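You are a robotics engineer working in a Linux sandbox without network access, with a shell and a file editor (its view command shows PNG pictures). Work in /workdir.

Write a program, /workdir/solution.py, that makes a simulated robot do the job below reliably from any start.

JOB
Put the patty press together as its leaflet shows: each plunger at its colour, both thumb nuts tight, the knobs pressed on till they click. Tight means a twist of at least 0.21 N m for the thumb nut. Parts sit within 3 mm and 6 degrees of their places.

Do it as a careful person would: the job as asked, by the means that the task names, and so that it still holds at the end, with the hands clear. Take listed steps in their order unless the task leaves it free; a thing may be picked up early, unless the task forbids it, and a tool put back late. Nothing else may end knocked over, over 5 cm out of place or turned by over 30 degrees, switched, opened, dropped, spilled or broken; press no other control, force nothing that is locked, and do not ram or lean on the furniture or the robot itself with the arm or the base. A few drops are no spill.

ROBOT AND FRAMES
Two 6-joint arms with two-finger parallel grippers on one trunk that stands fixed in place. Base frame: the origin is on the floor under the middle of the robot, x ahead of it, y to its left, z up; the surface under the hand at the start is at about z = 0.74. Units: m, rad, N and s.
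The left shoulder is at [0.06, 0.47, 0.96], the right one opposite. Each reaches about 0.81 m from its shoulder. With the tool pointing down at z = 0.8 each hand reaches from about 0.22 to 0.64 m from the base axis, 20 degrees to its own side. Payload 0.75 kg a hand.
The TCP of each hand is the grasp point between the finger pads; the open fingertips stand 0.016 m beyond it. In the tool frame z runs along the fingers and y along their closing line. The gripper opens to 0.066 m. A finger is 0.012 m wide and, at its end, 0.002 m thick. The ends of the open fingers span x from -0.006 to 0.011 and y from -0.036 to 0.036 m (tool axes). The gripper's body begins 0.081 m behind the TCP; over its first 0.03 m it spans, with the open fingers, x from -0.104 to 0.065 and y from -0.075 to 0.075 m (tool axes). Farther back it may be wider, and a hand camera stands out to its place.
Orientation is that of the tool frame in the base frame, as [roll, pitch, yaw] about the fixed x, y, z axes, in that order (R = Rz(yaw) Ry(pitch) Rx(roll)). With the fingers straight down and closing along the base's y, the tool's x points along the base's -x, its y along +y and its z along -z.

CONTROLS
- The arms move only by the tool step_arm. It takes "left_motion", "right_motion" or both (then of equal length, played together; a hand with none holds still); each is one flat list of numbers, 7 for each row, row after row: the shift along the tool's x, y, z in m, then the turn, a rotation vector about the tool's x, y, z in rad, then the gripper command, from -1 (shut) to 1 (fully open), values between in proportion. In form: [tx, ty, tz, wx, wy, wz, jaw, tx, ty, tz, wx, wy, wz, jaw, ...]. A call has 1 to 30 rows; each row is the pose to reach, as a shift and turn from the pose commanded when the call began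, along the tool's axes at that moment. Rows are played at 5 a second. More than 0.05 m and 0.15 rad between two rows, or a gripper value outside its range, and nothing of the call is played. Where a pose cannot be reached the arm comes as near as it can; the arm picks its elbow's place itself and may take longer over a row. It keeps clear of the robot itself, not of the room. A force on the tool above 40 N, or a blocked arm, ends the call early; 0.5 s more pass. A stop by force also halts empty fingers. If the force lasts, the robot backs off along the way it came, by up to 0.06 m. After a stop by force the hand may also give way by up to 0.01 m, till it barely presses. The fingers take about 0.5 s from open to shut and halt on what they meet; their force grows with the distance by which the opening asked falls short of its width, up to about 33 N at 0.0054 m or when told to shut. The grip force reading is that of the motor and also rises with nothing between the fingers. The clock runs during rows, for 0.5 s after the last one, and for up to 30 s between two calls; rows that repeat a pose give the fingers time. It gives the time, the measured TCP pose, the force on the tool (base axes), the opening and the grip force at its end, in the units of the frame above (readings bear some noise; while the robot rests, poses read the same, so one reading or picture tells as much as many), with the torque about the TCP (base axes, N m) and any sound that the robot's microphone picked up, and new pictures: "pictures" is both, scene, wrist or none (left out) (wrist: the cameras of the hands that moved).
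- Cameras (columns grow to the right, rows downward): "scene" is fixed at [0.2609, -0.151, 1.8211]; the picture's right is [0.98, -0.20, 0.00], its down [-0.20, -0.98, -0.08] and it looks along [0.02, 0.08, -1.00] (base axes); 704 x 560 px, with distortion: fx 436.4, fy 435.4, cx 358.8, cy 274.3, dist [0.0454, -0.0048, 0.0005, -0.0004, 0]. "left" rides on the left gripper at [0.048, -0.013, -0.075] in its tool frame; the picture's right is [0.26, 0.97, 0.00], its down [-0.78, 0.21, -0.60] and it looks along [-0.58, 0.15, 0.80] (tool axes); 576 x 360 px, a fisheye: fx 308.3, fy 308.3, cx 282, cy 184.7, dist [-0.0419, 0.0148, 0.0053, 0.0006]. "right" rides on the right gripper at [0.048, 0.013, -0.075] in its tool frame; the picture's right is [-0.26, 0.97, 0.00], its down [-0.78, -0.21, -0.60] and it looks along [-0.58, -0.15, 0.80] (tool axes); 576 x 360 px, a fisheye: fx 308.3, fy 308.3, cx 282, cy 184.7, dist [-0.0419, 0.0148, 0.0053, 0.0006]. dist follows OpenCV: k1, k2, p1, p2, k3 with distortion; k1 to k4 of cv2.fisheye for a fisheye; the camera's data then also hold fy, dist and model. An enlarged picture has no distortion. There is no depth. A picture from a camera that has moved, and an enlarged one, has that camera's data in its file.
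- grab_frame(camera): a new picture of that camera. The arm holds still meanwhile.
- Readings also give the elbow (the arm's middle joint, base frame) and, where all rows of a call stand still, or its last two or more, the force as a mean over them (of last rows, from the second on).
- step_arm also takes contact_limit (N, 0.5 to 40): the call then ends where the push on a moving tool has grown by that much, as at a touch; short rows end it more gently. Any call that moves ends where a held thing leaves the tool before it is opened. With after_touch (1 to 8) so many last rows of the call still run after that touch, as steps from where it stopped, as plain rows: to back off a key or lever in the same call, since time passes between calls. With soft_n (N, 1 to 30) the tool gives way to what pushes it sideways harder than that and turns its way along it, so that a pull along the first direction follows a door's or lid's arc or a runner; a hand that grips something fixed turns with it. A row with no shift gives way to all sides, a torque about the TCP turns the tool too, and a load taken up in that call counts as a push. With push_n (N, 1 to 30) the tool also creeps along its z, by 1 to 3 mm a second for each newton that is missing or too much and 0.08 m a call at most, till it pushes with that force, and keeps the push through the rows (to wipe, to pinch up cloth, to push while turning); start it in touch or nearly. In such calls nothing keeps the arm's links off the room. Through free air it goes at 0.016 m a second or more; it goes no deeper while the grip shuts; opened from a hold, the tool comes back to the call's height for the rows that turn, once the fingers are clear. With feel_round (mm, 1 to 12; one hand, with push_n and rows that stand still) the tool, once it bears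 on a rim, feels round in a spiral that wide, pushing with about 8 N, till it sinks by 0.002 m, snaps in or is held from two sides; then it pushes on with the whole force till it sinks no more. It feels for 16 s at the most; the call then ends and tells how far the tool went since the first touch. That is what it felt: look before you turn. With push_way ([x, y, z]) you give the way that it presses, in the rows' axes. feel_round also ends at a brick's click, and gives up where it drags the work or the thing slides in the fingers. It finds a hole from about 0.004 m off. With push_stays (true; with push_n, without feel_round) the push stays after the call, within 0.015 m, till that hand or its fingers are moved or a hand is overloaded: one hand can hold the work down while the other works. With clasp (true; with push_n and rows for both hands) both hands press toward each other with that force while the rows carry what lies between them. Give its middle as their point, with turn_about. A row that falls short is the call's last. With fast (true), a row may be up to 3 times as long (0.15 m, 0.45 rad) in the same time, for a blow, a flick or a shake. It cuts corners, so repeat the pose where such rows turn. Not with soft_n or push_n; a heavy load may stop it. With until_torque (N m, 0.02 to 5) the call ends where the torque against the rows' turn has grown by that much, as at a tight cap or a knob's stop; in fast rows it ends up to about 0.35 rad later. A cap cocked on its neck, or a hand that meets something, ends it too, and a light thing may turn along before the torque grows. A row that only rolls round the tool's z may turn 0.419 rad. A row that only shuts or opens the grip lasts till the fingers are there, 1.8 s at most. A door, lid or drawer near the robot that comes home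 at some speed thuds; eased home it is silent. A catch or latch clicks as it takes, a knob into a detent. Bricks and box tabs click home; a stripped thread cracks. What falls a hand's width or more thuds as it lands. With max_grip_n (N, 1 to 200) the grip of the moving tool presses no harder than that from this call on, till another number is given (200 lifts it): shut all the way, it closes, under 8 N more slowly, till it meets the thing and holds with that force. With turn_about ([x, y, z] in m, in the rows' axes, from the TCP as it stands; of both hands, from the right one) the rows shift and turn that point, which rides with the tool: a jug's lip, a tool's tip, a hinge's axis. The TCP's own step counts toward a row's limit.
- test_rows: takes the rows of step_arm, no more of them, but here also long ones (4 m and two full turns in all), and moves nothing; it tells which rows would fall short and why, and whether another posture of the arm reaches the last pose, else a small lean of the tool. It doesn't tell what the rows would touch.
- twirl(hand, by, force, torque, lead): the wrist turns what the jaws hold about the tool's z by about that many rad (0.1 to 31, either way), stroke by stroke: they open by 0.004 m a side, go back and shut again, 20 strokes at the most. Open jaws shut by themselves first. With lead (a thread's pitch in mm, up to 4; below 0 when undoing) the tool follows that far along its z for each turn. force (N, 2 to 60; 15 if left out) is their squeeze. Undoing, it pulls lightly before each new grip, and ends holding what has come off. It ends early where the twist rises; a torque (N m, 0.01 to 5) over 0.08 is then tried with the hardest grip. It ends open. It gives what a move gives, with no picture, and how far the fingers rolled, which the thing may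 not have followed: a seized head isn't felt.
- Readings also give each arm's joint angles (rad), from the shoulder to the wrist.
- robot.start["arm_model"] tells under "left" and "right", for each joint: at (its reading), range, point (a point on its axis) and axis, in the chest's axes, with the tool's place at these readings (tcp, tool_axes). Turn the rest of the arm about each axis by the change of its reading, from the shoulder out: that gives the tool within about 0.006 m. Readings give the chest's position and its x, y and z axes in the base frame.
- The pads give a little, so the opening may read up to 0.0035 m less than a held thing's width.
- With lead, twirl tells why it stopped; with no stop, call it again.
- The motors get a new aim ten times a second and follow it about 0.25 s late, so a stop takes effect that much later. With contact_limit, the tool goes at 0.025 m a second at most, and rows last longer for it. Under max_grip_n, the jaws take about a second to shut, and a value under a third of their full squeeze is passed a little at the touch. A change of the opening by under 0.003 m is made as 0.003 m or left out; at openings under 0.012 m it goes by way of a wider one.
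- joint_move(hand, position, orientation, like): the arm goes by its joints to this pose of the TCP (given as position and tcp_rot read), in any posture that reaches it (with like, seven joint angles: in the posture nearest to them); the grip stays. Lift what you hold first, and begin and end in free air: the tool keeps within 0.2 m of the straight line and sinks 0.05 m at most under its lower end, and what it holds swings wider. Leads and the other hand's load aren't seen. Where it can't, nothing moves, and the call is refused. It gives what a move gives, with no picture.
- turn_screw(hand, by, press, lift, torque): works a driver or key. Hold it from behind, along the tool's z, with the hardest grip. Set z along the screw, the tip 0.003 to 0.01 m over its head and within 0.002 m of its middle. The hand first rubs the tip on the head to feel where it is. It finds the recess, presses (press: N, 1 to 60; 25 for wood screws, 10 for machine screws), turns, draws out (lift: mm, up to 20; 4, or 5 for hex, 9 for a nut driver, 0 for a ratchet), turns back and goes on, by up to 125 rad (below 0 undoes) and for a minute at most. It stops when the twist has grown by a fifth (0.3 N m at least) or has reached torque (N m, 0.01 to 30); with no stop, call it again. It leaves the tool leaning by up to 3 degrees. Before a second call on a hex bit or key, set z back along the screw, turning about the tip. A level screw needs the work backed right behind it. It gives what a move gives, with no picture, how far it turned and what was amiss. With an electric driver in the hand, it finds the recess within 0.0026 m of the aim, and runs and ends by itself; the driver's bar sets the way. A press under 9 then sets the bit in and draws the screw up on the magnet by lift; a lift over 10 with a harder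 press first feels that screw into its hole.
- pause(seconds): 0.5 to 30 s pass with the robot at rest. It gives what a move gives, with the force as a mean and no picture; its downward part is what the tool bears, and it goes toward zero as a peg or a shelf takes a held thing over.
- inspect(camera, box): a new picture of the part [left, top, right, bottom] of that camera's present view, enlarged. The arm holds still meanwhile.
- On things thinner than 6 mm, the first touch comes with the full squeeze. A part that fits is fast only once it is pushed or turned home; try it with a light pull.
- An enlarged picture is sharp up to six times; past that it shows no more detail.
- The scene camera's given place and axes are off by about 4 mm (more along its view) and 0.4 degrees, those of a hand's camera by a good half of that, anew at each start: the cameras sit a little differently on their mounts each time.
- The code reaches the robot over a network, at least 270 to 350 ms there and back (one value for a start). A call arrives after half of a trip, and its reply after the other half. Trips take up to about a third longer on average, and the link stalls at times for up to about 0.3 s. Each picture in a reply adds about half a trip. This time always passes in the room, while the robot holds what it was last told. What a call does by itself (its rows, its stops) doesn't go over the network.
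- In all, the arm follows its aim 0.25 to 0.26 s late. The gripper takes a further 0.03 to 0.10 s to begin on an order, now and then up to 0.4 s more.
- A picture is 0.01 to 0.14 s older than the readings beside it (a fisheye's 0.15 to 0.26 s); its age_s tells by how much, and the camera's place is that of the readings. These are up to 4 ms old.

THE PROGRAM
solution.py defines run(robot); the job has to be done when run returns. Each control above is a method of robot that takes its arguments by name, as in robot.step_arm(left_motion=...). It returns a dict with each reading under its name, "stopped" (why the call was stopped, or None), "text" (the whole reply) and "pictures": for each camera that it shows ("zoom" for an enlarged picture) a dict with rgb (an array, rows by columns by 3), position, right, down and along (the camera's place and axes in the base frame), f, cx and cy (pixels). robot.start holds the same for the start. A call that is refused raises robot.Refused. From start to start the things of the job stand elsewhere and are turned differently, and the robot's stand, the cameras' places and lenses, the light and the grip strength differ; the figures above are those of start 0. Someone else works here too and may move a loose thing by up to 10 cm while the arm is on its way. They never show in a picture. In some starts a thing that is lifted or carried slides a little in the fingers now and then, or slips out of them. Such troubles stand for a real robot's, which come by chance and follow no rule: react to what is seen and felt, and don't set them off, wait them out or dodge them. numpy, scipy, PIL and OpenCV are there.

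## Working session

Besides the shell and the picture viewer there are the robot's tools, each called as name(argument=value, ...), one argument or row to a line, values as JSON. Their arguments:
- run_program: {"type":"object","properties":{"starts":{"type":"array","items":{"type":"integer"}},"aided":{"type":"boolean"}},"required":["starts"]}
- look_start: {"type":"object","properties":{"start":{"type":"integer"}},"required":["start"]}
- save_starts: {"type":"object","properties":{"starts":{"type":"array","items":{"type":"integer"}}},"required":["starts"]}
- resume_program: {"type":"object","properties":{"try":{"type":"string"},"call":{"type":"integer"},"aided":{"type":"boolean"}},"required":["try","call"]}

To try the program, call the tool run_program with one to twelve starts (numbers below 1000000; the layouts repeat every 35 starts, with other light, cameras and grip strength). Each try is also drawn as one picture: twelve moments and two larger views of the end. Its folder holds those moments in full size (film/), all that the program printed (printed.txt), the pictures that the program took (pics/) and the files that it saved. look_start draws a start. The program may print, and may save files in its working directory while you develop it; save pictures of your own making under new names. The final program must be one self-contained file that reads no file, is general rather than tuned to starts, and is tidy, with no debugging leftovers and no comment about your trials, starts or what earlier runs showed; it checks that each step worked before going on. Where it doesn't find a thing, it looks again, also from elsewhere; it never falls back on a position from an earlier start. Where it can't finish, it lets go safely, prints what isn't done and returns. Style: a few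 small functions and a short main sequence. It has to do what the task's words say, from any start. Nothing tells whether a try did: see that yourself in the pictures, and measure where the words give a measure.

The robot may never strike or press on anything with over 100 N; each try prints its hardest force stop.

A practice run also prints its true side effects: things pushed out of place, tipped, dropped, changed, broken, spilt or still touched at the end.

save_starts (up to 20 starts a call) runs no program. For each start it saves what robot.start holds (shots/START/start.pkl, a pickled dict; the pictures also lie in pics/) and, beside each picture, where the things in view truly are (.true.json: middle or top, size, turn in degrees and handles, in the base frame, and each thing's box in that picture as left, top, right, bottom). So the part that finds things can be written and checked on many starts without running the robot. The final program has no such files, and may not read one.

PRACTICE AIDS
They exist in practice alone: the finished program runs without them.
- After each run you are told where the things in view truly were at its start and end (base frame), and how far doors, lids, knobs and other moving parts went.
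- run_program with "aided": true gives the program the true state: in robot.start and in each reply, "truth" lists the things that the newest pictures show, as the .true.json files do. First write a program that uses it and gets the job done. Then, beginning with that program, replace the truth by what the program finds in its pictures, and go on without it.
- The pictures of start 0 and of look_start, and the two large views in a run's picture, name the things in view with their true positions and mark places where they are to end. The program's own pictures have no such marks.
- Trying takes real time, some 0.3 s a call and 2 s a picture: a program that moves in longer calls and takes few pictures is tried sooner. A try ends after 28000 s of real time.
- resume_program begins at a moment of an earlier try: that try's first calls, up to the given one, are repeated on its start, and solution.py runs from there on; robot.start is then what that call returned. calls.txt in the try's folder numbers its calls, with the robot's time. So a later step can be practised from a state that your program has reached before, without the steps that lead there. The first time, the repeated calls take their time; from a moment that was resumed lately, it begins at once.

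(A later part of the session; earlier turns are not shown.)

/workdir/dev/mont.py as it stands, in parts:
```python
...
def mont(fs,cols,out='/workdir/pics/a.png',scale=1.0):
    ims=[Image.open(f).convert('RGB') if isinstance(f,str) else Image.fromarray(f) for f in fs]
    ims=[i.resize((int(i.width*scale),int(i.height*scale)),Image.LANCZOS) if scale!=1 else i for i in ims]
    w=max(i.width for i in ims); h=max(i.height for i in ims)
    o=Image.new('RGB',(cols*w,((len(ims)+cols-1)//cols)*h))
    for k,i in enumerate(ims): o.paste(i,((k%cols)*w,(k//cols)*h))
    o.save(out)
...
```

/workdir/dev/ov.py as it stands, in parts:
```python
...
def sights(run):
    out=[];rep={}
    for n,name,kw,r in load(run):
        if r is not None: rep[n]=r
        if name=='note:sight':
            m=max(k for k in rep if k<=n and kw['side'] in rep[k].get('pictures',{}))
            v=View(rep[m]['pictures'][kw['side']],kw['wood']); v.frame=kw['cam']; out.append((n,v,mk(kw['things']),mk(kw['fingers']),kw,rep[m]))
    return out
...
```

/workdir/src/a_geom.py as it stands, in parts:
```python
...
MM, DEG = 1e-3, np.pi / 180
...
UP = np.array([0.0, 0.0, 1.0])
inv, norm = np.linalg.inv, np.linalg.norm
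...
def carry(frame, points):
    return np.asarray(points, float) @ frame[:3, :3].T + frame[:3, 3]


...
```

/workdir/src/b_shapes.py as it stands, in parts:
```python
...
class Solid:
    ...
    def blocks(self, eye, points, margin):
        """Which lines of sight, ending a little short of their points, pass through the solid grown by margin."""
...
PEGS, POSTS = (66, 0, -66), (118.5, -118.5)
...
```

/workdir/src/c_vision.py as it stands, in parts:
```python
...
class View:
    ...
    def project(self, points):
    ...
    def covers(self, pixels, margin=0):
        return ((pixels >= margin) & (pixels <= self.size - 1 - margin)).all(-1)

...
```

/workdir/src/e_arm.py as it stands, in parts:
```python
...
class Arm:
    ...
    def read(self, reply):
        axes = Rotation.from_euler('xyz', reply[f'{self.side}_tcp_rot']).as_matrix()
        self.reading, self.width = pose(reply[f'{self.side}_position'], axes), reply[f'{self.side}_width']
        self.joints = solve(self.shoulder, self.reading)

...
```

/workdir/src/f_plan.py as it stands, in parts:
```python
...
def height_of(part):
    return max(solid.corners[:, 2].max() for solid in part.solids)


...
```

```bash
cd /workdir; cat src/f_plan.py src/g_sight.py src/h_bench.py src/i_job.py
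```

```text
# ---------------------------------------------------------------- planning grasps and routes

PINCH = np.array([2, 0, 10]) * MM
# kind: its width across the grip, and the grip's height over its foot (mm)
GRIPS = {'disc': (47, 10.5), 'ring': (56, 29), 'plunger': (10, 80), 'spacer': (22, 46), 'bar': (32, 9),
         'nut': (30, 11), 'knob': (36, 19)}
LEANS = sorted(np.arange(-56, 57, 7) * DEG, key=abs)
HEADINGS = np.arange(24) * 15 * DEG
BACKDROP = (0.76, 0.35)


def opening_for(part, spare=16):
    return min(WIDEST, (GRIPS[part.kind][0] + spare) * MM)


def height_of(part):
    return max(solid.corners[:, 2].max() for solid in part.solids)


def cloud_of(things):
    return np.concatenate([carry(thing.frame, solid.skin) for thing in things for solid in thing.solids])


def clearance(pieces, cloud):
    """How near some moving pieces come to the cloud's points beside them, the table or the back of the bench."""
    nearest = 0.04
    for piece in pieces:
        corners = carry(piece.frame, np.concatenate([solid.corners for solid in piece.solids]))
        points = carry(inv(piece.frame), cloud[cloud[:, 2] > corners[:, 2].min() - (piece.kind != 'finger') * 0.04])
        nearest = min(nearest, *(solid.distance(points) for solid in piece.solids))
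        if piece.kind == 'hand':
            heights = corners[:, 2] - TABLE
            nearest = min(nearest, heights.min(), (BACKDROP[0] + BACKDROP[1] * heights - corners[:, 0]).min())
    return nearest


def grasp_pose(point, heading, lean):
    """The tool pinching a point with its closing line level; a positive lean has the camera behind the fingers."""
    axes = turn(UP * heading) @ turn((0, -lean, 0)) @ np.diag([-1.0, 1.0, -1.0])
    return pose(point - axes @ PINCH, axes)


def stance_cost(arm, tool, rise, opening, cloud):
    """How awkward it is to come straight down to a pose from rise above it."""
    if not (arm.reaches(tool, 0.02) and arm.reaches(shifted(tool, rise * UP), 0.02)):
        return np.inf
    room, joints = clearance(arm.body(tool, opening), cloud) / MM, arm.joints_for(shifted(tool, rise * UP))
    tight = np.maximum(0, 0.25 - np.minimum(joints - LOWEST, HIGHEST - joints)) @ (0, 0, 4, 2, 2, 3)
    return 3 * max(0, 1 - room / 16) ** 2 + tight if room > 2.5 else np.inf


class Stances:
    """The ways for an arm to hold a kind of part with its foot at a place, worked out lean by lean."""

    def __init__(self, arm, part, place, rise, spare, cloud):
        self.arm, self.point = arm, place + GRIPS[part.kind][1] * MM * UP
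        self.terms, self.known = (rise, opening_for(part, spare), cloud), {}

    def at(self, lean):
        if lean not in self.known:
            tools = [grasp_pose(self.point, heading, lean) for heading in HEADINGS]
            self.known[lean] = [(cost, self.arm.joints_for(tool)[5], tool) for tool in tools
                                if (cost := stance_cost(self.arm, tool, *self.terms)) < np.inf]
        return self.known[lean]


def best_pair(start, end):
    """The cost and the two tool poses of the best way to take a part from one stance to another."""
    best = np.inf, None, None
    for lean in LEANS:
        price = (lean / (25 * DEG)) ** 2 + 0.2 * (lean < 0)
        if price < best[0]:
            for (cost, roll, tool), (end_cost, end_roll, end_tool) in product(start.at(lean), end.at(lean)):
                total = price + cost + end_cost + abs(roll - end_roll) * (0.1 + abs(lean))
                best = min(best, (total, tool, end_tool), key=lambda entry: entry[0])
    return best


def route(arm, end, cloud):
    """Rows of joint angles to a pose: up, across and down, no higher than needed to keep clear."""
    def room(joints):
        tool = arm.tool_at(joints)
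        load = [Part(arm.held.kind, arm.held.tone, tool @ arm.grip)] if arm.held else []
        lowest = [piece.place[2] - TABLE for piece in load] + [tool[2, 3] - 0.017 - TABLE]
        pieces = arm.body(tool, max(arm.width, arm.opening))
        return min(*lowest, clearance(pieces + load, cloud), clearance(pieces[:2], cloud + 0.02 * UP))
    options = []
    for height in np.arange(min(arm.tool[2, 3], end[2, 3]), TABLE + 0.36, 0.02):
        stops = [arm.joints_for(arm.drawn_in(shifted(tool, max(0, height - tool[2, 3]) * UP))) for tool in (arm.tool, end)]
        least = min(room(joints) for joints in np.linspace(*stops, 4 + int(norm(stops[1] - stops[0])[()] / 0.04)))
        options.append((least, stops))
        if least > 0.02:
            break
    least, stops = max(options, key=lambda option: option[0])
    log('route', least * 1e3, len(options))  # dev
    return joint_path(arm, [arm.joints, *stops, arm.joints_for(end)])
# ---------------------------------------------------------------- what a hand's camera tells

DRIFT = np.diag(np.square([0.002, 0.002, 0.002, 0.005, 0.005, 0.005] + [0.002] * 3))
TURNED = grid(0, 0, 0, *[(8 * DEG, 1.33 * DEG)] * 3)


class Sight:
    """A hand camera's picture, tied to the arm's belief of where its tool is."""

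    def __init__(self, arm, picture):
        self.arm, self.picture = arm, View(picture, arm.wood)
        self.mount, arm.wood = inv(arm.reading) @ self.picture.frame, self.picture.wood

    @property
    def view(self):
        shift = np.median([np.zeros(3), *self.arm.lens_shifts, *self.arm.lens_shifts], axis=0)
        self.picture.frame = self.arm.tool @ shifted(self.mount, shift)
        return self.picture

    def hiders(self):
        arm = self.arm
        if arm.held:
            arm.held.frame = arm.tool @ arm.grip
        return arm.fingers(arm.tool, arm.width)

    def find_mount(self):
        """Learns from the fingertips how far the camera sits off its nominal place."""
        tool, fingers = self.arm.tool, self.hiders()
        tips = [Part('tip', 'black', finger.frame) for finger in fingers]
        fit = Fit([self.view], tips, [], tool[:3, 3], [2 * MM] * 3 + [0] * 3, (12, 8, 5, 3, 2))
        if fit.support.min() > 0.5:
            self.arm.lens_shifts.append((inv(fit.motion @ tool) @ self.view.frame - self.mount)[:3, 3])
        log('mount', fit.support, (inv(fit.motion @ tool) @ self.view.frame - self.mount)[:3, 3] * 1e3)  # dev

    def find_grip(self):
        """Measures how the held part sits in the fingers and tells how well it was seen."""
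        arm, part = self.arm, self.arm.held
        spread = [3 * MM] * 3 + [3 * DEG, 3 * DEG, 3 * DEG * (part.kind == 'bar')]
        before = arm.grip  # dev
        for reaches in ((12, 8, 5), (4, 2, 2)):
            fit = Fit([self.view], [part], self.hiders() + [part], carry(arm.tool, PINCH), spread, reaches)
            arm.grip = inv(arm.tool) @ fit.motion @ part.frame
        log('grip', str(part), fit.quality, fit.seen, gap(arm.tool @ before, arm.tool @ arm.grip) * ([1e3] * 3 + [1 / DEG] * 3))  # dev
        return fit.quality

    def correct(self, motion):
        """Shares a motion of the map in the picture out among the arm's errors; gives their gain."""
        arm, seen = self.arm, inv(motion) @ self.arm.tool
        for _ in range(2):
            slopes = self.slopes()
            gain = arm.doubt @ slopes.T @ inv(slopes @ arm.doubt @ slopes.T)
            arm.error = arm.error + gain @ gap(arm.tool, seen)
        return gain

    def slopes(self):
        return np.c_[jacobian(self.arm.shoulder, self.arm.joints + self.arm.error[:6]), np.eye(6)[:, :3]]

    def locate(self, things, wide=False):
        """Corrects the arm's error so that the map lies on the picture; gives how well each thing was seen."""
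        arm, marks = self.arm, [thing for thing in things if thing is not self.arm.held]
        before, tool = arm.error, arm.tool
        moved = 1.0 if arm.seen_at is None else min(1.0, 0.05 + norm(arm.joints - arm.seen_at))
        arm.doubt = arm.doubt + moved * DRIFT
        if wide:
            self.correct(best_guess(self.view, marks, self.hiders() + things, self.view.eye, TURNED))
        for reaches in ((14, 8, 5), (4, 2, 2)):
            prior = self.slopes() @ arm.doubt @ self.slopes().T
            fit = Fit([self.view], marks, self.hiders() + things, arm.tool[:3, 3], np.linalg.cholesky(prior), reaches)
            gain = self.correct(fit.motion)
        log('locate', arm.side, fit.quality, fit.seen.sum(), gap(tool, arm.tool) * ([1e3] * 3 + [1 / DEG] * 3), np.sqrt(np.diag(fit.doubt)) * ([1e3] * 3 + [1 / DEG] * 3))  # dev
        if fit.quality < 0.35:
            arm.error = before
            return None
        arm.doubt, arm.seen_at = arm.doubt - gain @ (prior - fit.doubt) @ gain.T, arm.joints
        return {mark: support for mark, support, seen in zip(marks, fit.support, fit.seen) if seen > 25}

    def refit(self, part, things, spread, reaches=(10, 6, 3, 2)):
        """Moves a part's place on the map to where the picture shows it; tells how well it was seen."""
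        before = part.frame
        quality = settle([self.view], part, self.hiders() + things, spread, reaches)
        log('refit', str(part), quality, gap(before, part.frame) * ([1e3] * 3 + [1 / DEG] * 3))  # dev
        if quality < 0.4:
            part.frame = before
        return quality
# ---------------------------------------------------------------- the bench: the map and both arms

AREA = (0.22, -0.52), (0.8, 0.58)
HOVER = 20 * MM


class Missed(Exception):
    """A thing was not where the map or the hand should have it."""


class Bench(Body):
    def __init__(self, robot):
        super().__init__(robot)
        self.base, self.parts, self.plan = None, [], None

    @property
    def things(self):
        return [self.base] + self.parts

    def cloud(self, without=None):
        return cloud_of([thing for thing in self.things if thing is not without])

    def rest_pose(self, arm):
        place = np.array([0.28, np.sign(arm.shoulder[1]) * 0.6, 1.04])
        return grasp_pose(place, np.arctan2(*(place - arm.shoulder)[1::-1]), 0)

    def travel(self, arm, end, look=False):
        """Takes a hand over everything to a pose, with the other one out of its way."""
        for other in self.arms:
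            if other is not arm:
                self.park(other)
        return self.play([arm], [route(arm, end, self.cloud(arm.held))], look=look)

    def park(self, arm):
        if norm(gap(arm.tool, self.rest_pose(arm))[:3]) > 0.05:
            self.play([arm], [route(arm, self.rest_pose(arm), self.cloud(arm.held))])

    def overview(self):
        """Enlarged pictures of the whole working area from above."""
        whole = View(self.robot.grab_frame(camera='scene')['pictures']['scene'])
        xs, ys = (np.linspace(low, high, count) for low, high, count in zip(*AREA, (3, 4)))
        views = []
        for x, y in product(zip(xs - 0.02, xs[1:] + 0.02), zip(ys - 0.02, ys[1:] + 0.02)):
            pixels = np.clip(whole.project(np.array(list(product(x, y, (TABLE, TABLE + 0.05))))), 0, whole.size)
            box = np.r_[pixels.min(0), pixels.max(0)].astype(int)
            if (box[2:] - box[:2]).min() > 30:
                views.append(View(self.robot.inspect(camera='scene', box=box.tolist())['pictures']['zoom']))
        return views

    def survey(self):
        """Maps the base and every part that is still loose."""
        for arm in self.arms:
            self.park(arm) if self.base else self.joint_move(arm, self.rest_pose(arm))
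        views = self.overview()
        self.plan = Plan(views, *AREA)
        self.base = self.base or find_base(views, self.plan)[1]
        if self.base is None:
            raise Failed('the base was not found')
        self.parts = [part for part in self.parts if part.fitted]
        self.parts += find_loose(views, self.plan, self.things)
        log('survey', len(self.parts), self.base.place)  # dev
        note('map', self.things)  # dev

    def look(self, arm, reply):
        """Takes in a hand's picture: how it holds its part, and where it truly is."""
        sight = Sight(arm, reply['pictures'][arm.side])
        if arm.held is None:
            sight.find_mount()
        elif sight.find_grip() < 0.25:
            note('sight', sight, self.things)  # dev
            raise Missed(f'the {arm.held} is not in the hand')
        sight.found = sight.locate(self.things, arm.seen_at is None) or sight.locate(self.things, True)
        note('sight', sight, self.things)  # dev
        return sight

    def find_feet(self, arm):
        """Lets an arm learn its errors from a few looks at the base."""
        toward = (self.base.place - arm.shoulder) * (1, 1, 0)
        heading = np.arctan2(toward[1], toward[0])
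        for reach, lean, spin in ((0.4, 10, 0), (0.5, 20, 0.6), (0.52, 5, -0.6)):
            place = arm.shoulder * (1, 1, 0) + toward * reach / norm(toward) + (TABLE + 0.19) * UP
            self.look(arm, self.travel(arm, grasp_pose(place, heading + spin, lean * DEG), look=True))

    def lower(self, arms, ends, careful):
        """Comes down to the ends in short steps; gives the height that is left where it can go no farther."""
        start = np.mean([arm.tool[2, 3] - end[2, 3] for arm, end in zip(arms, ends)])
        left = start
        while left > 1.5 * MM:
            step = min(left + 0.5 * MM, 5 * MM if start - left < careful else 13 * MM)
            paths = line_paths(arms, [shifted(end, (left - step) * UP) for end in ends], 3 * MM)
            stopped = self.play(arms, paths)['stopped']
            before, left = left, np.mean([arm.tool[2, 3] - end[2, 3] for arm, end in zip(arms, ends)])
            log('lower', left * 1e3, [gap(end, arm.tool)[:2] * 1e3 for arm, end in zip(arms, ends)])  # dev
            if stopped or before - left < min(0.4 * step, step - 2 * MM):
                break
        return left

    def grasp(self, arm, part, tool):
        """Finds a part again with the hand's camera and takes hold of it."""
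        grip, arm.opening = inv(tool) @ part.frame, opening_for(part)
        over = height_of(part) - GRIPS[part.kind][1] * MM + 9 * MM
        reply = self.travel(arm, arm.drawn_in(shifted(tool, (over + 30 * MM) * UP)), look=True)
        for last in (False, True):
            if self.look(arm, reply).refit(part, self.things, ON_TABLE) < 0.4:
                raise Missed(f'the {part} is not where it was')
            tool = part.frame @ inv(grip)
            if not last:
                reply = self.move([arm], [arm.drawn_in(shifted(tool, (over + 6 * MM) * UP))], look=True)
        self.align([arm], [arm.drawn_in(shifted(tool, (over + 4 * MM) * UP))], 1.2 * MM)
        if self.lower([arm], [tool], 0) > 4 * MM:
            raise Missed(f'the fingers met something beside the {part}')
        self.set_jaws([arm], 0.0)
        log('closed', arm.width * 1e3, gap(tool, arm.tool)[:3] * 1e3)  # dev
        if abs(arm.width / MM - GRIPS[part.kind][0] + 1.5) > 4:
            raise Missed(f'the fingers missed the {part}')
        arm.held, arm.grip = part, inv(arm.tool) @ part.frame

    def insert(self, arms, goal, entry, reply):
        """Brings the held part from over its goal down onto it; entry is how high its foot meets the first guide."""
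        def ends(height):
            return [shifted(goal @ inv(arm.grip), height * UP) for arm in arms]
        for last in (False, True):
            for arm in arms:
                self.look(arm, reply)
            if not last:
                reply = self.move(arms, ends(entry + 8 * MM), look=True)
        self.align(arms, ends(entry + 4 * MM))
        note('aligned')  # dev
        return self.lower(arms, ends(0), 12 * MM)

    def let_go(self, arms):
        """Opens the fingers and lifts them clear of the part; gives the last reply."""
        part = arms[0].held
        self.set_jaws(arms, opening_for(part, 8))
        rise = height_of(part) - GRIPS[part.kind][1] * MM + 25 * MM
        for arm in arms:
            arm.held, arm.load = None, 0.0
        return self.move(arms, [shifted(arm.tool, rise * UP) for arm in arms], look=True)

    def back_off(self):
        """Opens and lifts the hands that are at work."""
        for arm in self.arms:
            if arm.opening < WIDEST or arm.tool[2, 3] < TABLE + 0.12:
                self.set_jaws([arm], min(WIDEST, max(arm.width + 8 * MM, arm.opening)))
                arm.held, arm.load = None, 0.0
                self.move([arm], [shifted(arm.tool, 40 * MM * UP)])

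    def carry_over(self, arm, part, tool, end_tool, place, entry):
        """Takes a part from where it stands to a place; tells whether it sits there."""
        goal = end_tool @ inv(tool) @ part.frame
        goal[:3, 3] = place
        self.grasp(arm, part, tool)
        self.move([arm], [shifted(arm.tool, 20 * MM * UP)])
        reply = self.travel(arm, arm.drawn_in(shifted(goal @ inv(arm.grip), (entry + HOVER) * UP)), look=True)
        left = self.insert([arm], goal, entry, reply)
        reply = self.let_go([arm])
        part.frame = goal
        quality = self.look(arm, reply).refit(part, self.things, [1.5 * MM] * 2 + [0.5 * MM] + [0.5 * DEG] * 2 + [0])
        log('placed', str(part), left * 1e3, quality)  # dev
        return quality
# ---------------------------------------------------------------- the job

# kind: the heights (mm over the table) of its foot when it is home and when it first meets its guide
SEATS = {'disc': (PLATE, PEG_TOP), 'ring': (PLATE, PLATE + 15), 'plunger': (PLATE + 15, PLATE + 42),
         'spacer': (PLATE, POST_TOP)}
GUIDES = {'ring': 'disc', 'plunger': 'ring', 'knob': 'plunger'}


def seat_of(bench, kind, y):
    """Where a part's foot belongs, and how far over that it meets its guide."""
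    home, entry = SEATS[kind]
    place = carry(bench.base.frame, (0, y * MM, home * MM))
    for guide in bench.parts:
        if guide.fitted and guide.kind == GUIDES.get(kind) and norm((guide.place - place)[:2]) < 0.01:
            place[:2] = carry(guide.frame, (0, 0, height_of(guide)))[:2]
    return place, (entry - home) * MM


def free_spots(bench, part, arms):
    """Places on bare table to set a part down at, the handiest for these arms first."""
    bare = band_mean(bench.plan.likeness('wood', 0), 0, 45)[::12, ::12] > 0.85
    cloud, spots = bench.cloud(part)[:, :2], []
    for spot in sorted(bench.plan.xy[::12, ::12][bare], key=lambda xy: max(norm(xy - arm.shoulder[:2]) for arm in arms)):
        if norm(cloud - spot, axis=1).min() > 0.05 and all(norm(spot - other) > 0.05 for other in spots):
            spots.append(spot)
    return [np.r_[spot, TABLE] for spot in spots[:5]]


def plan_leg(bench, part, place, entry):
    """The next leg of a part's way: straight to its place, or else to a spot from where that is easier."""
    cloud = bench.cloud(part)
    starts = {arm: Stances(arm, part, part.place, 15 * MM, 16, cloud) for arm in bench.arms}
    ends = {arm: Stances(arm, part, place, entry + 8 * MM, 8, cloud) for arm in bench.arms}
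    legs = [(*best_pair(starts[arm], ends[arm]), arm, place, entry) for arm in bench.arms]
    if min(leg[0] for leg in legs) > 4:
        first, second = (min(bench.arms, key=lambda arm: norm(spot - arm.shoulder)) for spot in (part.place, place))
        for spot in free_spots(bench, part, (first, second)):
            cost, *tools = best_pair(starts[first], Stances(first, part, spot, 15 * MM, 8, cloud))
            cost += best_pair(Stances(second, part, spot, 15 * MM, 16, cloud), ends[second])[0]
            legs.append((cost + 2, *tools, first, spot, 0.0))
    cost, tool, end_tool, arm, place, entry = min(legs, key=lambda leg: leg[0])
    if cost == np.inf:
        raise Failed(f'no way was found to bring the {part} to its place')
    log('plan', str(part), arm.side, np.array([leg[0] for leg in legs]), 'lean', np.arcsin(tool[2, 0]) / DEG, 'rolls', arm.joints_for(tool)[5], arm.joints_for(end_tool)[5], 'relay' * (entry == 0))  # dev
    return arm, tool, end_tool, place, entry


def next_task(bench, kind):
    """The seat to fill next, the hardest first, with the loose part that suits it; None once all are filled."""
    seats = {y: seat_of(bench, kind, y)[0] for y in (POSTS if kind in ('spacer', 'nut') else PEGS)}
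    seats = {y: place for y, place in seats.items()
             if not any(part.fitted and part.kind == kind and norm((part.place - place)[:2]) < 0.02 for part in bench.parts)}
    if not seats:
        return None

    def strain(part, y):
        if part.tone in COLOURS and part.tone != bench.base.labels[PEGS.index(y)]:
            return np.inf
        return min(max(norm(spot - arm.shoulder) for spot in (part.place, seats[y])) for arm in bench.arms) ** 6
    loose = [part for part in bench.parts if part.kind == kind and not part.fitted]
    pairings = [list(zip(parts, seats)) for parts in permutations(loose, len(seats))]
    pairs = min(pairings, key=lambda pairs: sum(strain(*pair) for pair in pairs), default=[])
    if not pairs or max(strain(*pair) for pair in pairs) == np.inf:
        raise Missed(f'a {kind} is missing')
    return max(pairs, key=lambda pair: strain(*pair))


def fit_all(bench, kind):
    for _ in range(9):
        try:
            task = next_task(bench, kind)
            if task is None:
                return
            part, y = task
            arm, tool, end_tool, place, entry = plan_leg(bench, part, *seat_of(bench, kind, y))
            bench.carry_over(arm, part, tool, end_tool, place, entry)
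            part.fitted = entry > 0
        except Missed as trouble:
            print(f'Looking again: {trouble}.')
            bench.back_off()
            bench.survey()
    raise Failed(f'not every {kind} could be fitted')


def run(robot):
    robot = Rec(robot)  # dev
    bench = Bench(robot)
    bench.survey()
    for arm in bench.arms:
        bench.find_feet(arm)
    for kind in ('disc', 'ring', 'plunger', 'spacer'):
        fit_all(bench, kind)
    for arm in bench.arms:
        bench.park(arm)
```

```bash
cd /workdir; cat dev/build.sh dev/rec.py dev/ov.py dev/lib.py dev/ld.py dev/e6.py dev/mont.py dev/t_plan.py; ls runs/012_start0 runs/012_start0/pics | head -30; cat shots/0/pics/*scene.true.json | head -60
```

```text
#!/bin/bash
# build.sh dev|final [extra file]
cd /workdir
if [ "$1" = final ]; then
python - <<'PY'
import glob,re
s='\n\n'.join(open(f).read().strip('\n')+'\n' for f in sorted(glob.glob('/workdir/src/[a-y]_*.py')))
s=''.join(l for l in s.splitlines(True) if not l.rstrip().endswith('# dev'))
open('/workdir/solution.py','w').write(s)
PY
else cat src/[a-y]_*.py dev/rec.py $2 > solution.py; fi
python -c "exec(open('/workdir/solution.py').read())"
# ---- dev recorder ----
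import pickle as _pk
import numpy as np
DEBUG = False
_REC = []
class Rec:
    def __init__(s, robot):
        s._r=robot; s.Refused=robot.Refused; s.start=robot.start; s._f=open('log.pkl','wb'); s.n=0; _REC[:]=[s]; s.last=robot.start
        s._dump('start',{},robot.start)
    def _dump(s,name,kw,r):
        _pk.dump((s.n,name,kw,r),s._f); s._f.flush(); s.n+=1
    def note(s,name,**kw):
        _pk.dump((s.n-1,'note:'+name,kw,None),s._f); s._f.flush()
    def __getattr__(s,name):
        def call(**kw):
            try: r=getattr(s._r,name)(**kw)
            except s.Refused as e:
                print('REFUSED',name,e); raise
            s._dump(name,kw,r); s.last=r; return r
        return call
def _fmt(x):
    if isinstance(x,str): return x
    if isinstance(x,(int,np.integer)): return str(x)
    if isinstance(x,(float,np.floating)): return f'{x:.2f}'
    if isinstance(x,(list,tuple,np.ndarray)): return '['+' '.join(_fmt(y) for y in x)+']'
    return str(x)
def log(*a): print(_REC[0].n-1 if _REC else '',*[_fmt(x) for x in a],flush=True,file=open('log.txt','a'))
def _things(ts): return [(t.kind,t.tone,t.frame.copy(),t.labels,t.fitted) for t in ts]
def note(name,*a):
    if not _REC: return
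    if name=='map': _REC[0].note(name,things=_things(a[0]))
    elif name=='sight':
        s,ts=a; arm=s.arm; f=s.hiders()
        _REC[0].note(name,side=arm.side,cam=s.view.frame.copy(),tool=arm.tool,things=_things(ts),fingers=_things(f),held=ts.index(arm.held) if arm.held else None,wood=s.picture.wood,error=arm.error.copy(),doubt=arm.doubt.copy(),grip=arm.grip,lens=list(arm.lens_shifts))
    else: _REC[0].note(name,args=a)
# ov.py run cols scale n1 n2 ... : overlays of the sights at these calls
import sys,os; os.chdir('/workdir/dev')
exec(open('lib.py').read())
def mk(ts):
    out=[]
    for k,t,f,l,fit in ts: p=Part(k,t,f,l); p.fitted=fit; out.append(p)
    return out
def sights(run):
    out=[];rep={}
    for n,name,kw,r in load(run):
        if r is not None: rep[n]=r
        if name=='note:sight':
            m=max(k for k in rep if k<=n and kw['side'] in rep[k].get('pictures',{}))
            v=View(rep[m]['pictures'][kw['side']],kw['wood']); v.frame=kw['cam']; out.append((n,v,mk(kw['things']),mk(kw['fingers']),kw,rep[m]))
    return out
if __name__=='__main__':
    run,cols,scale=sys.argv[1],int(sys.argv[2]),float(sys.argv[3]); want=[int(x) for x in sys.argv[4:]]
    ims=[]
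    for n,v,ts,fs,kw,r in sights(run):
        if n in want:
            im=draw(v,ts,ts+fs,scale); cv2.putText(im,str(n),(5,20),0,.7,(255,255,255),2); ims.append(im)
    mont(ims,cols)
import glob
DEBUG=False
for _f in sorted(glob.glob('/workdir/src/[a-y]_*.py')): exec(compile(open(_f).read(),_f,'exec'))
from ld import load,DATA
from mont import mont
def draw(view,parts,things,scale=1,motion=np.eye(4),reach=2):
    img=cv2.resize(view.lens['rgb'],None,fx=scale,fy=scale,interpolation=cv2.INTER_CUBIC).copy()
    e=Edges(view,parts,things)
    if len(e.points):
        px,_=e.in_picture(view,motion); f,n,s=e.search(view,motion,reach)
        for p,q,w in zip(px,f,s):
            c=(0,255,0) if w>.5 and norm(p-q)<1.5 else (255,0,255)
            cv2.circle(img,tuple(int(round(((x+.5)*scale-.5)*16)) for x in p),14,c,-1,cv2.LINE_AA,4)
    return img
def survey_of(L):
    V=[View(r['pictures']['zoom']) for n,name,kw,r in L if name=='inspect' and kw['camera']=='scene'][:5]
    plan=Plan(V,(.2,-.5),(.8,.6)); s,base=find_base(V,plan)
    return V,base,find_loose(V,plan,[base]),s
def wrist_pics(L,h=None):
    out=[];last=None
    for n,name,kw,r in L:
        if r is None: continue
        if 'left_position' in r: last=r
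        for c,p in r.get('pictures',{}).items():
            cam=kw['camera'] if c=='zoom' else c
            if cam!='scene' and (h is None or cam==h): out.append((cam,p,last,n))
    return out
def log(*a): pass
def note(*a): pass
import pickle,sys,numpy as np
np.set_printoptions(suppress=True,linewidth=200,precision=4)
def load(run):
    import glob
    f=open(glob.glob(f'/workdir/runs/{run}*/log.pkl')[0],'rb'); out=[]
    while True:
        try: out.append(pickle.load(f))
        except Exception: return out
DATA=['006_start1']+['007_start%d'%k for k in (2,3,4,5,7,8,11,12)]
def load(run):
    import glob
    g=glob.glob(f'/workdir/runs/{run}/log.pkl') or glob.glob(f'/workdir/runs/{run}*/log.pkl')
    f=open(g[0],'rb'); out=[]
    while True:
        try: out.append(pickle.load(f))
        except Exception: return out
def run(robot):
    robot=Rec(robot); b=Bench(robot); b.survey(); rng=np.random.default_rng(1)
    for arm in b.arms: b.find_feet(arm)
    for arm in b.arms[::-1]:
        mine=[p for p in b.parts if min(b.arms,key=lambda a:norm(p.place-a.shoulder)) is arm]
        done=set(); targets=[]
        for p in sorted(mine,key=lambda p:norm(p.place-arm.shoulder)):
            if p.kind not in done and norm((p.place-arm.shoulder)[:2])<.6:
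                done.add(p.kind); pt=p.place if p.kind!='bar' else carry(p.frame,(0,.1*np.sign(arm.shoulder[1]),0))
                targets.append((pt+UP*(height_of(p)+.022),(-25,0,30)))
        s=np.sign(arm.shoulder[1])
        targets+=[(carry(b.base.frame,(0,s*.1185,.125)),(-20,15,30)),(carry(b.base.frame,(0,s*.045,.07)),(-25,25))]
        cloud=b.cloud()
        for pt,leans in targets:
            for lean in leans:
                arm.opening=float(rng.choice([.066,.05,.035,.02]))
                T=[grasp_pose(pt,h,lean*DEG) for h in HEADINGS]
                T=[t for t in T if arm.reaches(t,.05) and clearance(arm.body(t,.066),cloud)>.012]
                if T:
                    t=T[rng.integers(len(T))]; b.look(arm,b.travel(arm,t,look=True))
    for arm in b.arms: b.park(arm)
import sys,glob
from PIL import Image
def mont(fs,cols,out='/workdir/pics/a.png',scale=1.0):
    ims=[Image.open(f).convert('RGB') if isinstance(f,str) else Image.fromarray(f) for f in fs]
    ims=[i.resize((int(i.width*scale),int(i.height*scale)),Image.LANCZOS) if scale!=1 else i for i in ims]
    w=max(i.width for i in ims); h=max(i.height for i in ims)
    o=Image.new('RGB',(cols*w,((len(ims)+cols-1)//cols)*h))
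    for k,i in enumerate(ims): o.paste(i,((k%cols)*w,(k//cols)*h))
    o.save(out)
if __name__=='__main__':
    mont(sys.argv[3:],int(sys.argv[1]),scale=float(sys.argv[2]))
exec(open('lib.py').read())
import pickle,time,sys
from rec import _fmt
def log(*a): print(*[_fmt(x) for x in a])
for run in DATA:
    L=load(run); V,base,parts,s=survey_of(L)
    class R: start=L[0][3]
    b=Bench(R); b.base=base; b.parts=parts; b.plan=Plan(V,*AREA); print(run); t=time.time()
    for kind in SEATS:
        try:
            while task:=next_task(b,kind):
                part,y=task; arm,tool,end,place,entry=plan_leg(b,part,*seat_of(b,kind,y)); part.frame=pose(place); part.fitted=entry>0
        except Failed as e: print('FAILED',e)
    print(time.time()-t)
runs/012_start0:
calls.txt
film
film.png
log.pkl
log.txt
pics
printed.txt
solution.py

runs/012_start0/pics:
000_left.json
000_left.png
000_right.json
000_right.png
000_scene.json
000_scene.png
003_scene.json
003_scene.png
004_zoom.json
004_zoom.png
005_zoom.json
005_zoom.png
006_zoom.json
006_zoom.png
007_zoom.json
007_zoom.png
008_zoom.json
008_zoom.png
009_zoom.json
{"time_s": 0.0, "things": [{"name": "ejector disc", "centre": [0.317, 0.313, 0.747], "size": [0.047, 0.047, 0.015], "yaw": 155.0, "tilt": 0, "foot_top_z": [0.74, 0.755], "box": [335, 115, 354, 135]}, {"name": "mould ring", "centre": [0.311, 0.184, 0.761], "size": [0.056, 0.056, 0.042], "yaw": -77.0, "tilt": 0, "foot_top_z": [0.74, 0.782], "box": [340, 160, 364, 187]}, {"name": "red plunger", "centre": [0.441, -0.222, 0.792], "size": [0.047, 0.047, 0.104], "yaw": -107.0, "tilt": 0, "foot_top_z": [0.74, 0.844], "box": [426, 315, 446, 334]}, {"name": "ejector disc", "centre": [0.407, 0.289, 0.747], "size": [0.047, 0.047, 0.015], "yaw": 10.0, "tilt": 0, "foot_top_z": [0.74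, 0.755], "box": [372, 118, 391, 138]}, {"name": "mould ring", "centre": [0.561, 0.201, 0.761], "size": [0.056, 0.056, 0.042], "yaw": 62.0, "tilt": 0, "foot_top_z": [0.74, 0.782], "box": [437, 134, 463, 162]}, {"name": "yellow plunger", "centre": [0.316, -0.254, 0.792], "size": [0.047, 0.047, 0.104], "yaw": -123.0, "tilt": 0, "foot_top_z": [0.74, 0.844], "box": [384, 338, 398, 358]}, {"name": "ejector disc", "centre": [0.681, 0.157, 0.747], "size": [0.047, 0.047, 0.015], "yaw": 39.0, "tilt": 0, "foot_top_z": [0.74, 0.755], "box": [489, 147, 510, 167]}, {"name": "mould ring", "centre": [0.412, 0.183, 0.761], "size": [0.056, 0.056, 0.042], "yaw": 85.0, "tilt": 0, "foot_top_z": [0.74, 0.782], "box": [380, 152, 404, 180]}, {"name": "green plunger", "centre": [0.655, -0.134, 0.792], "size": [0.047, 0.047, 0.104], "yaw": -105.0, "tilt": 0, "foot_top_z": [0.74, 0.844], "box": [505, 263, 531, 282]}, {"name": "bridge bar", "centre": [0.358, -0.029, 0.746], "size": [0.27, 0.032, 0.012], "yaw": -94.0, "tilt": 0, "foot_top_z": [0.74, 0.752], "box": [373, 200, 392, 246]}, {"name": "spacer tube", "centre": [0.625, 0.029, 0.767], "size": [0.023, 0.022, 0.055], "yaw": -174.0, "tilt": 0, "foot_top_z": [0.74, 0.795], "box": [483, 202, 499, 217]}, {"name": "spacer tube", "centre": [0.566, -0.005, 0.767], "size": [0.023, 0.022, 0.055], "yaw": 176.0, "tilt": 0, "foot_top_z": [0.74, 0.795], "box": [462, 221, 478, 234]}, {"name": "red plunger knob", "centre": [0.303, -0.328, 0.753], "size": [0.036, 0.036, 0.026], "yaw": -73.0, "tilt": 0, "foot_top_z": [0.74, 0.766], "box": [382, 372, 397, 388]}, {"name": "yellow plunger knob", "centre": [0.429, -0.333, 0.753], "size": [0.036, 0.036, 0.026], "yaw": -121.0, "tilt": 0, "foot_top_z": [0.74, 0.766], "box": [434, 364, 450, 380]}, {"name": "green plunger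 knob", "centre": [0.507, -0.304, 0.753], "size": [0.036, 0.036, 0.026], "yaw": -120.0, "tilt": 0, "foot_top_z": [0.74, 0.766], "box": [463, 346, 480, 362]}, {"name": "thumb nut", "centre": [0.291, 0.08, 0.747], "size": [0.03, 0.03, 0.015], "yaw": -25.0, "tilt": 0, "foot_top_z": [0.74, 0.755], "box": [346, 210, 358, 223]}]}
```

View /workdir/start0/pics/000_scene.png

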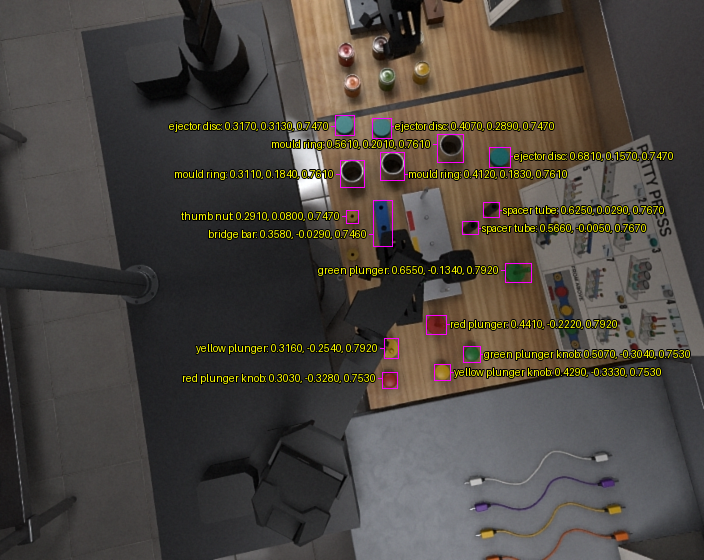

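```bash
cd /workdir/dev; python - <<'E'
exec(open('ov.py').read().split("if __name__")[0])
S=sights('012_start0'); print([(s[0],s[4]['side']) for s in S])
ims=[]
for n,v,ts,fs,kw,r in S[6:]:
    im=v.lens['rgb'].copy(); cv2.putText(im,str(n),(5,20),0,.7,(255,255,255),2); ims.append(im)
mont(ims[:42],7,scale=.48)
E
```

```text
[(10, 'left'), (11, 'left'), (12, 'left'), (15, 'right'), (16, 'right'), (17, 'right'), (18, 'right'), (19, 'right'), (21, 'right'), (23, 'right'), (24, 'right'), (25, 'right'), (27, 'right'), (29, 'right'), (30, 'right'), (32, 'right'), (33, 'right'), (34, 'right'), (36, 'right'), (38, 'right'), (40, 'right'), (42, 'right'), (44, 'right'), (48, 'left'), (50, 'left'), (51, 'left'), (53, 'left'), (55, 'left'), (57, 'left'), (59, 'left'), (60, 'left'), (61, 'left'), (62, 'left'), (64, 'left'), (65, 'left'), (67, 'left'), (68, 'left')]
```

View /workdir/pics/a.png

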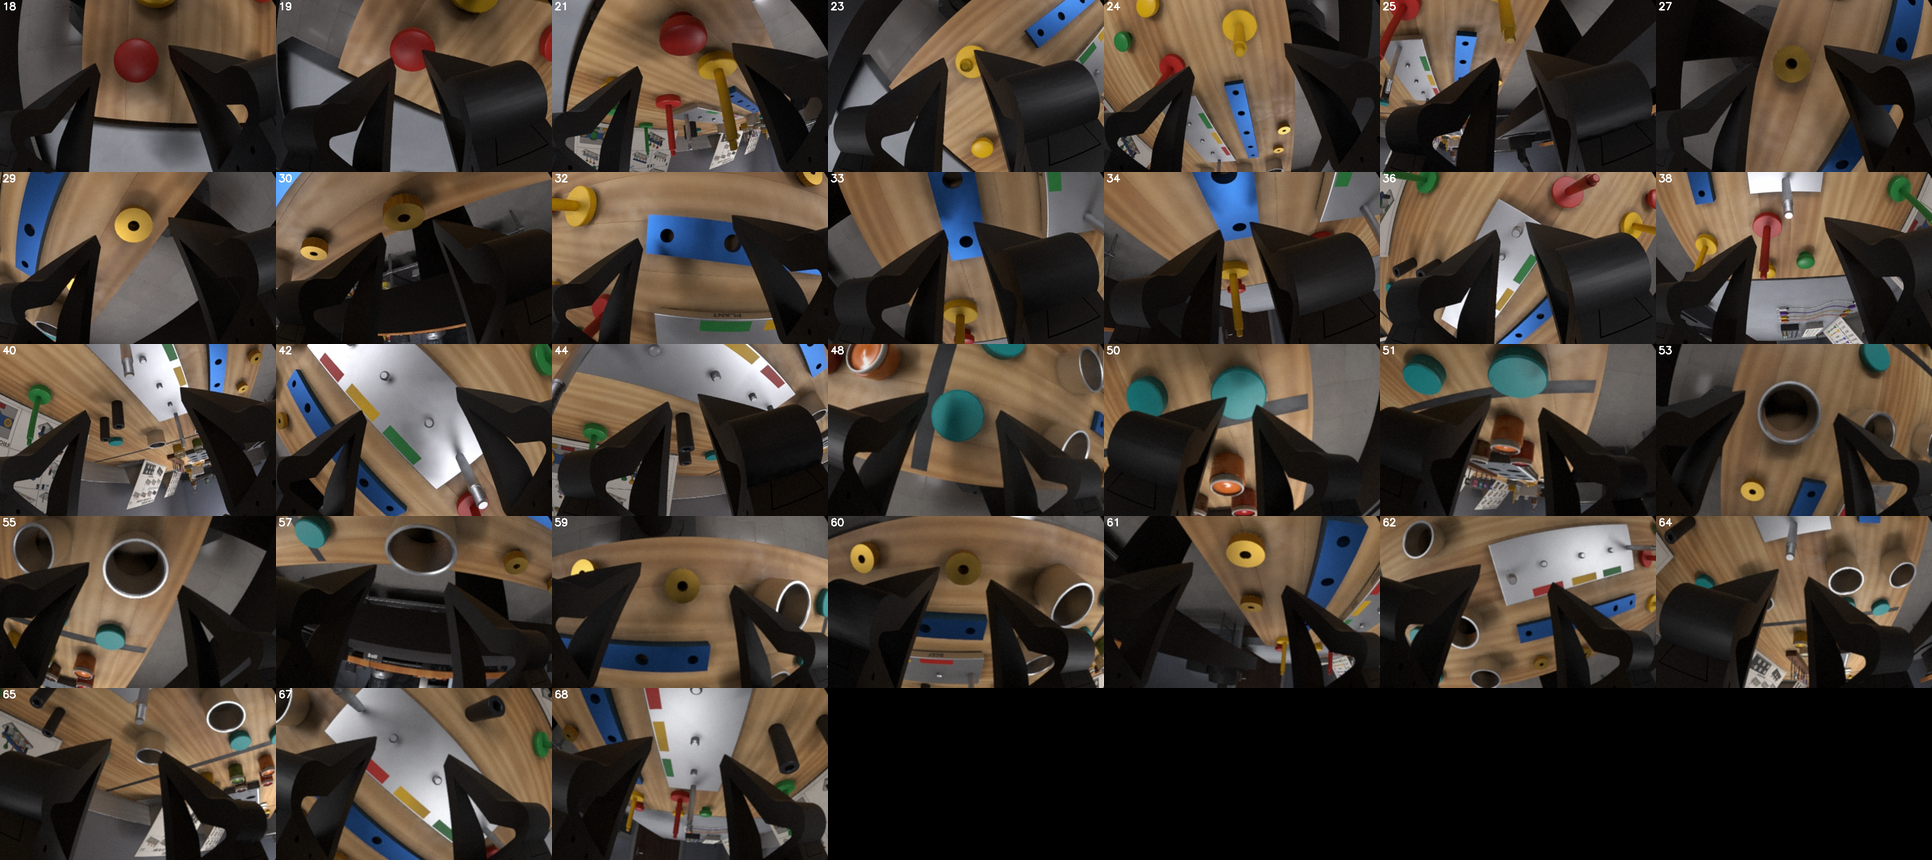

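```bash
cd /workdir/dev; cat > crop.py <<'E'
exec(open('ov.py').read().split("if __name__")[0])
def rect(v,target,half,size=400,up=UP):
    """virtual pinhole looking at a 3D point; half = half width in m at the target"""
    z=target-v.eye; d=norm(z); z=z/d; x=np.cross(z,up); x/=norm(x); y=np.cross(z,x)
    u=np.linspace(-half,half,size); P=target+u[None,:,None]*x+u[:,None,None]*y
    px=v.project(P).astype(np.float32)
    im=cv2.remap(v.lens['rgb'],px[...,0],px[...,1],cv2.INTER_CUBIC)
    def pr(Q):
        r=Q-v.eye; r=r/(r@z)[...,None]*d
        return (np.stack([r@x,r@y],-1)/half+1)/2*(size-1)
    return im,pr
E
python - <<'E'
exec(open('crop.py').read())
C=[]
for run in ('012_start0','012_start3','012_start7'):
    for n,v,ts,fs,kw,r in sights(run):
        b=ts[0]
        for y in POSTS:
            p=carry(b.frame,(0,y*MM,.075)); d=norm(p-v.eye); el=np.arcsin((v.eye-p)[2]/d)
            tp=carry(b.frame,[(0,y*MM,.098),(0,y*MM,.06)])
            hid=any(s.blocks(carry(inv(f.frame),v.eye),carry(inv(f.frame),tp),0.002).any() for f in fs for s in f.solids)
            if v.covers(v.project(tp),15).all() and not hid: C.append((d/np.cos(el),run,n,v,p,b,y,el))
C.sort(key=lambda c:c[0]); ims=[]
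for d,run,n,v,p,b,y,el in C[:12]:
    im,pr=rect(v,p,.04,450)
    for z in range(60,110,10):
        q=pr(carry(b.frame,(0,y*MM,z*MM))); cv2.line(im,(int(q[0])+50,int(q[1])),(int(q[0])+70,int(q[1])),(0,255,0),1); cv2.putText(im,str(z),(int(q[0])+72,int(q[1])+4),0,.4,(0,255,0),1)
    cv2.putText(im,f'{run[-2:]} {n} el{el/DEG:.0f}',(5,20),0,.6,(255,255,255),2); ims.append(im)
mont(ims,4)
E
```

```text
(no output)
```

View /workdir/pics/a.png

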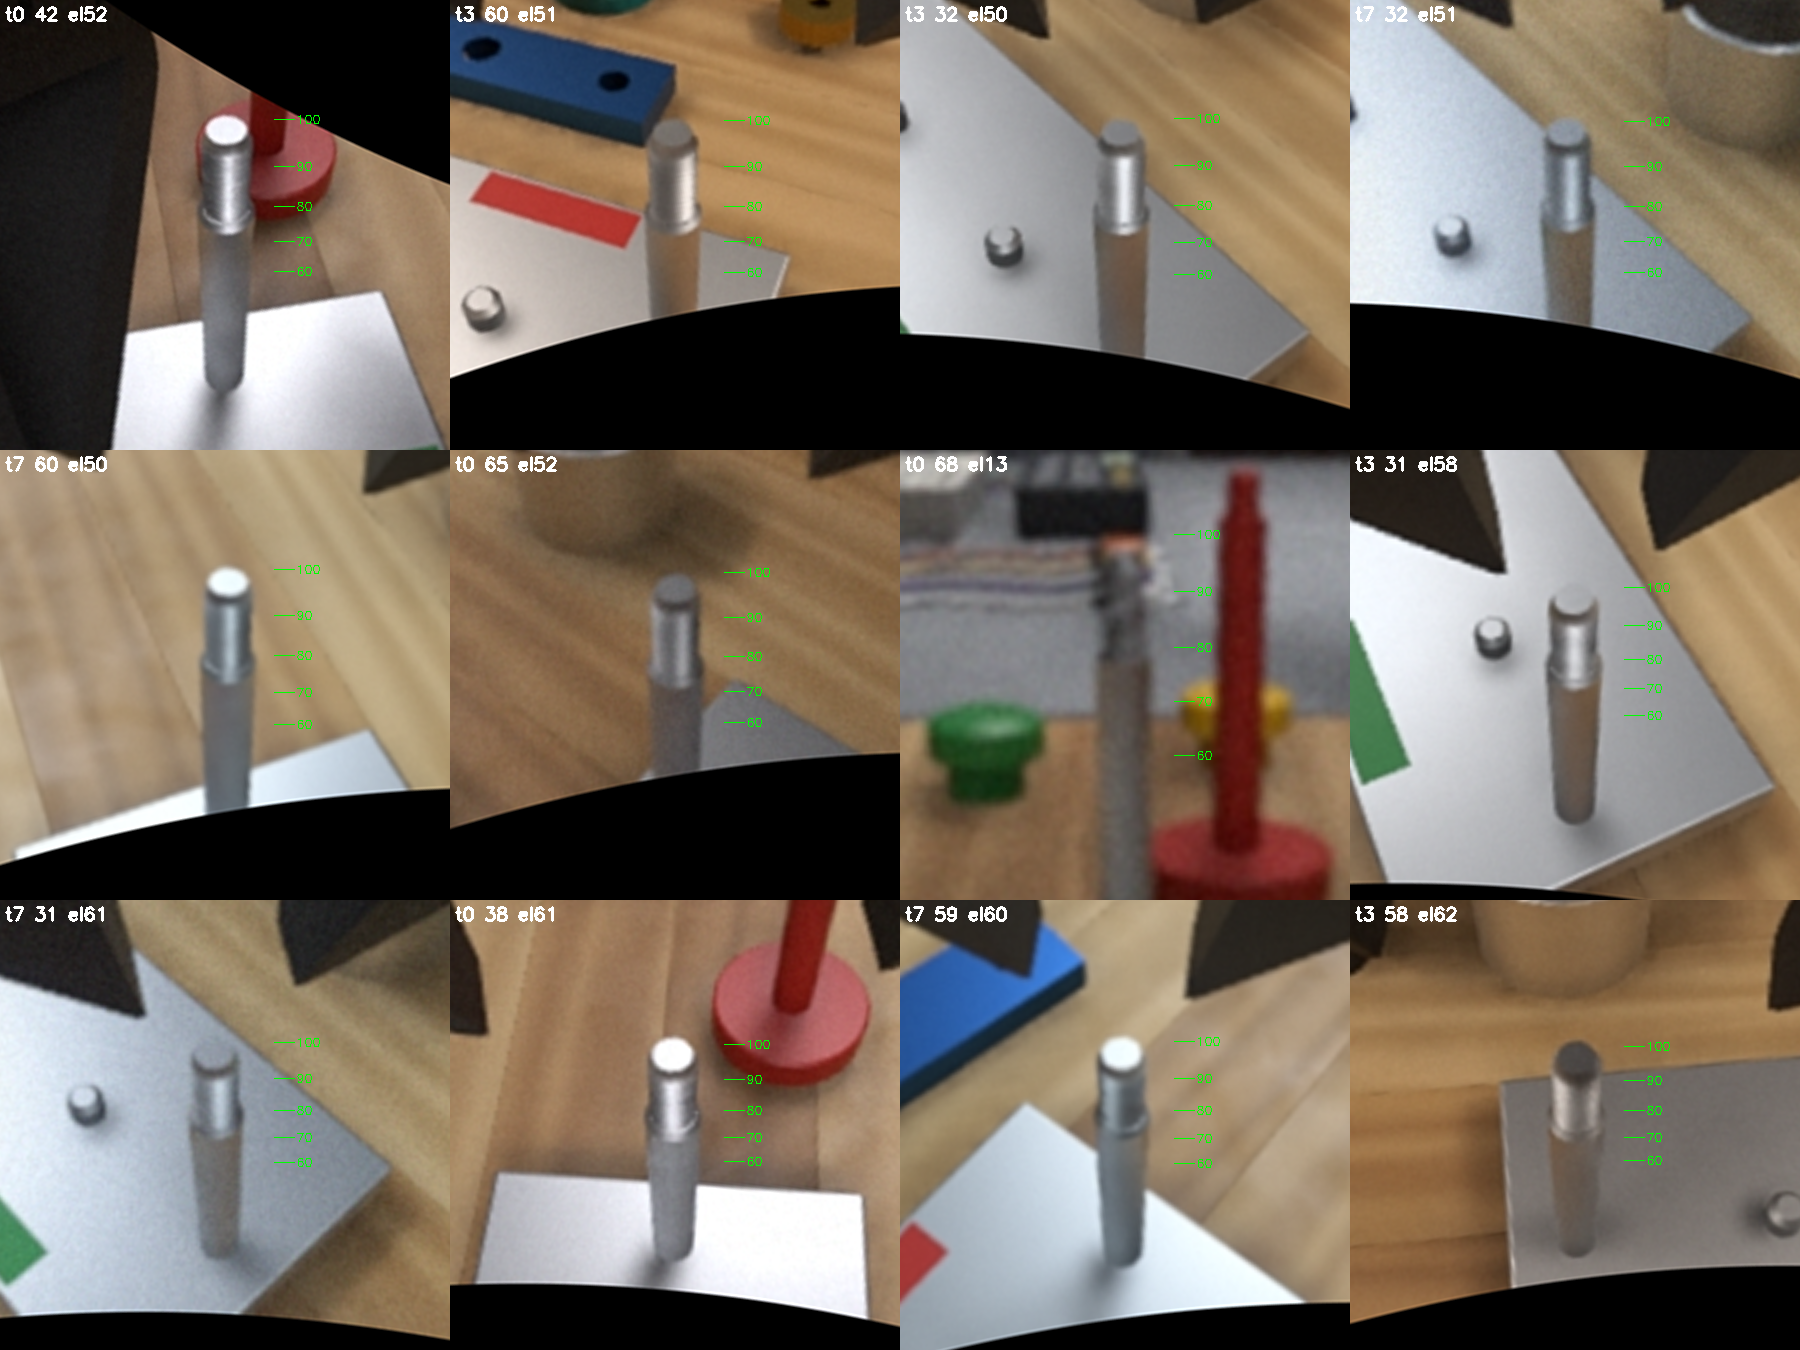

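```bash
cd /workdir/dev; python - <<'E'
exec(open('crop.py').read())
C={}
for run in ('012_start0','012_start3','012_start7'):
    for n,v,ts,fs,kw,r in sights(run):
        for t in ts[1:]:
            h=height_of(t)
            p=t.place+UP*h/2; d=norm(p-v.eye); el=np.arcsin((v.eye-p)[2]/d)
            tp=np.r_[t.place+[[.015,0,0],[-.015,0,0],[0,.015,0],[0,-.015,0],[0,0,h]]]
            hid=any(s.blocks(carry(inv(f.frame),v.eye),carry(inv(f.frame),tp),0.002).any() for f in fs+[x for x in ts if x is not t] for s in f.solids)
            if v.covers(v.project(tp),15).all() and not hid: C.setdefault(t.kind,[]).append((d/np.cos(el)**1.5,run,n,v,p,t,el,h))
ims=[]
for kind in ('knob','nut','plunger','spacer','disc','ring'):
  C[kind].sort(key=lambda c:c[0])
  for d,run,n,v,p,t,el,h in C[kind][:3]:
    im,pr=rect(v,p,max(.032,.6*h) if kind!='ring' else .045,400)
    for z in range(0,int(h*1e3)+9,10):
        q=pr(t.place+UP*z*MM); cv2.line(im,(350,int(q[1])),(365,int(q[1])),(0,255,0),1); cv2.putText(im,str(z),(368,int(q[1])+4),0,.4,(0,255,0),1)
    cv2.putText(im,f'{run[-2:]} {n} el{el/DEG:.0f}',(5,20),0,.6,(255,255,255),2); ims.append(im)
mont(ims,6,scale=.8)
E
```

```text
(no output)
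```

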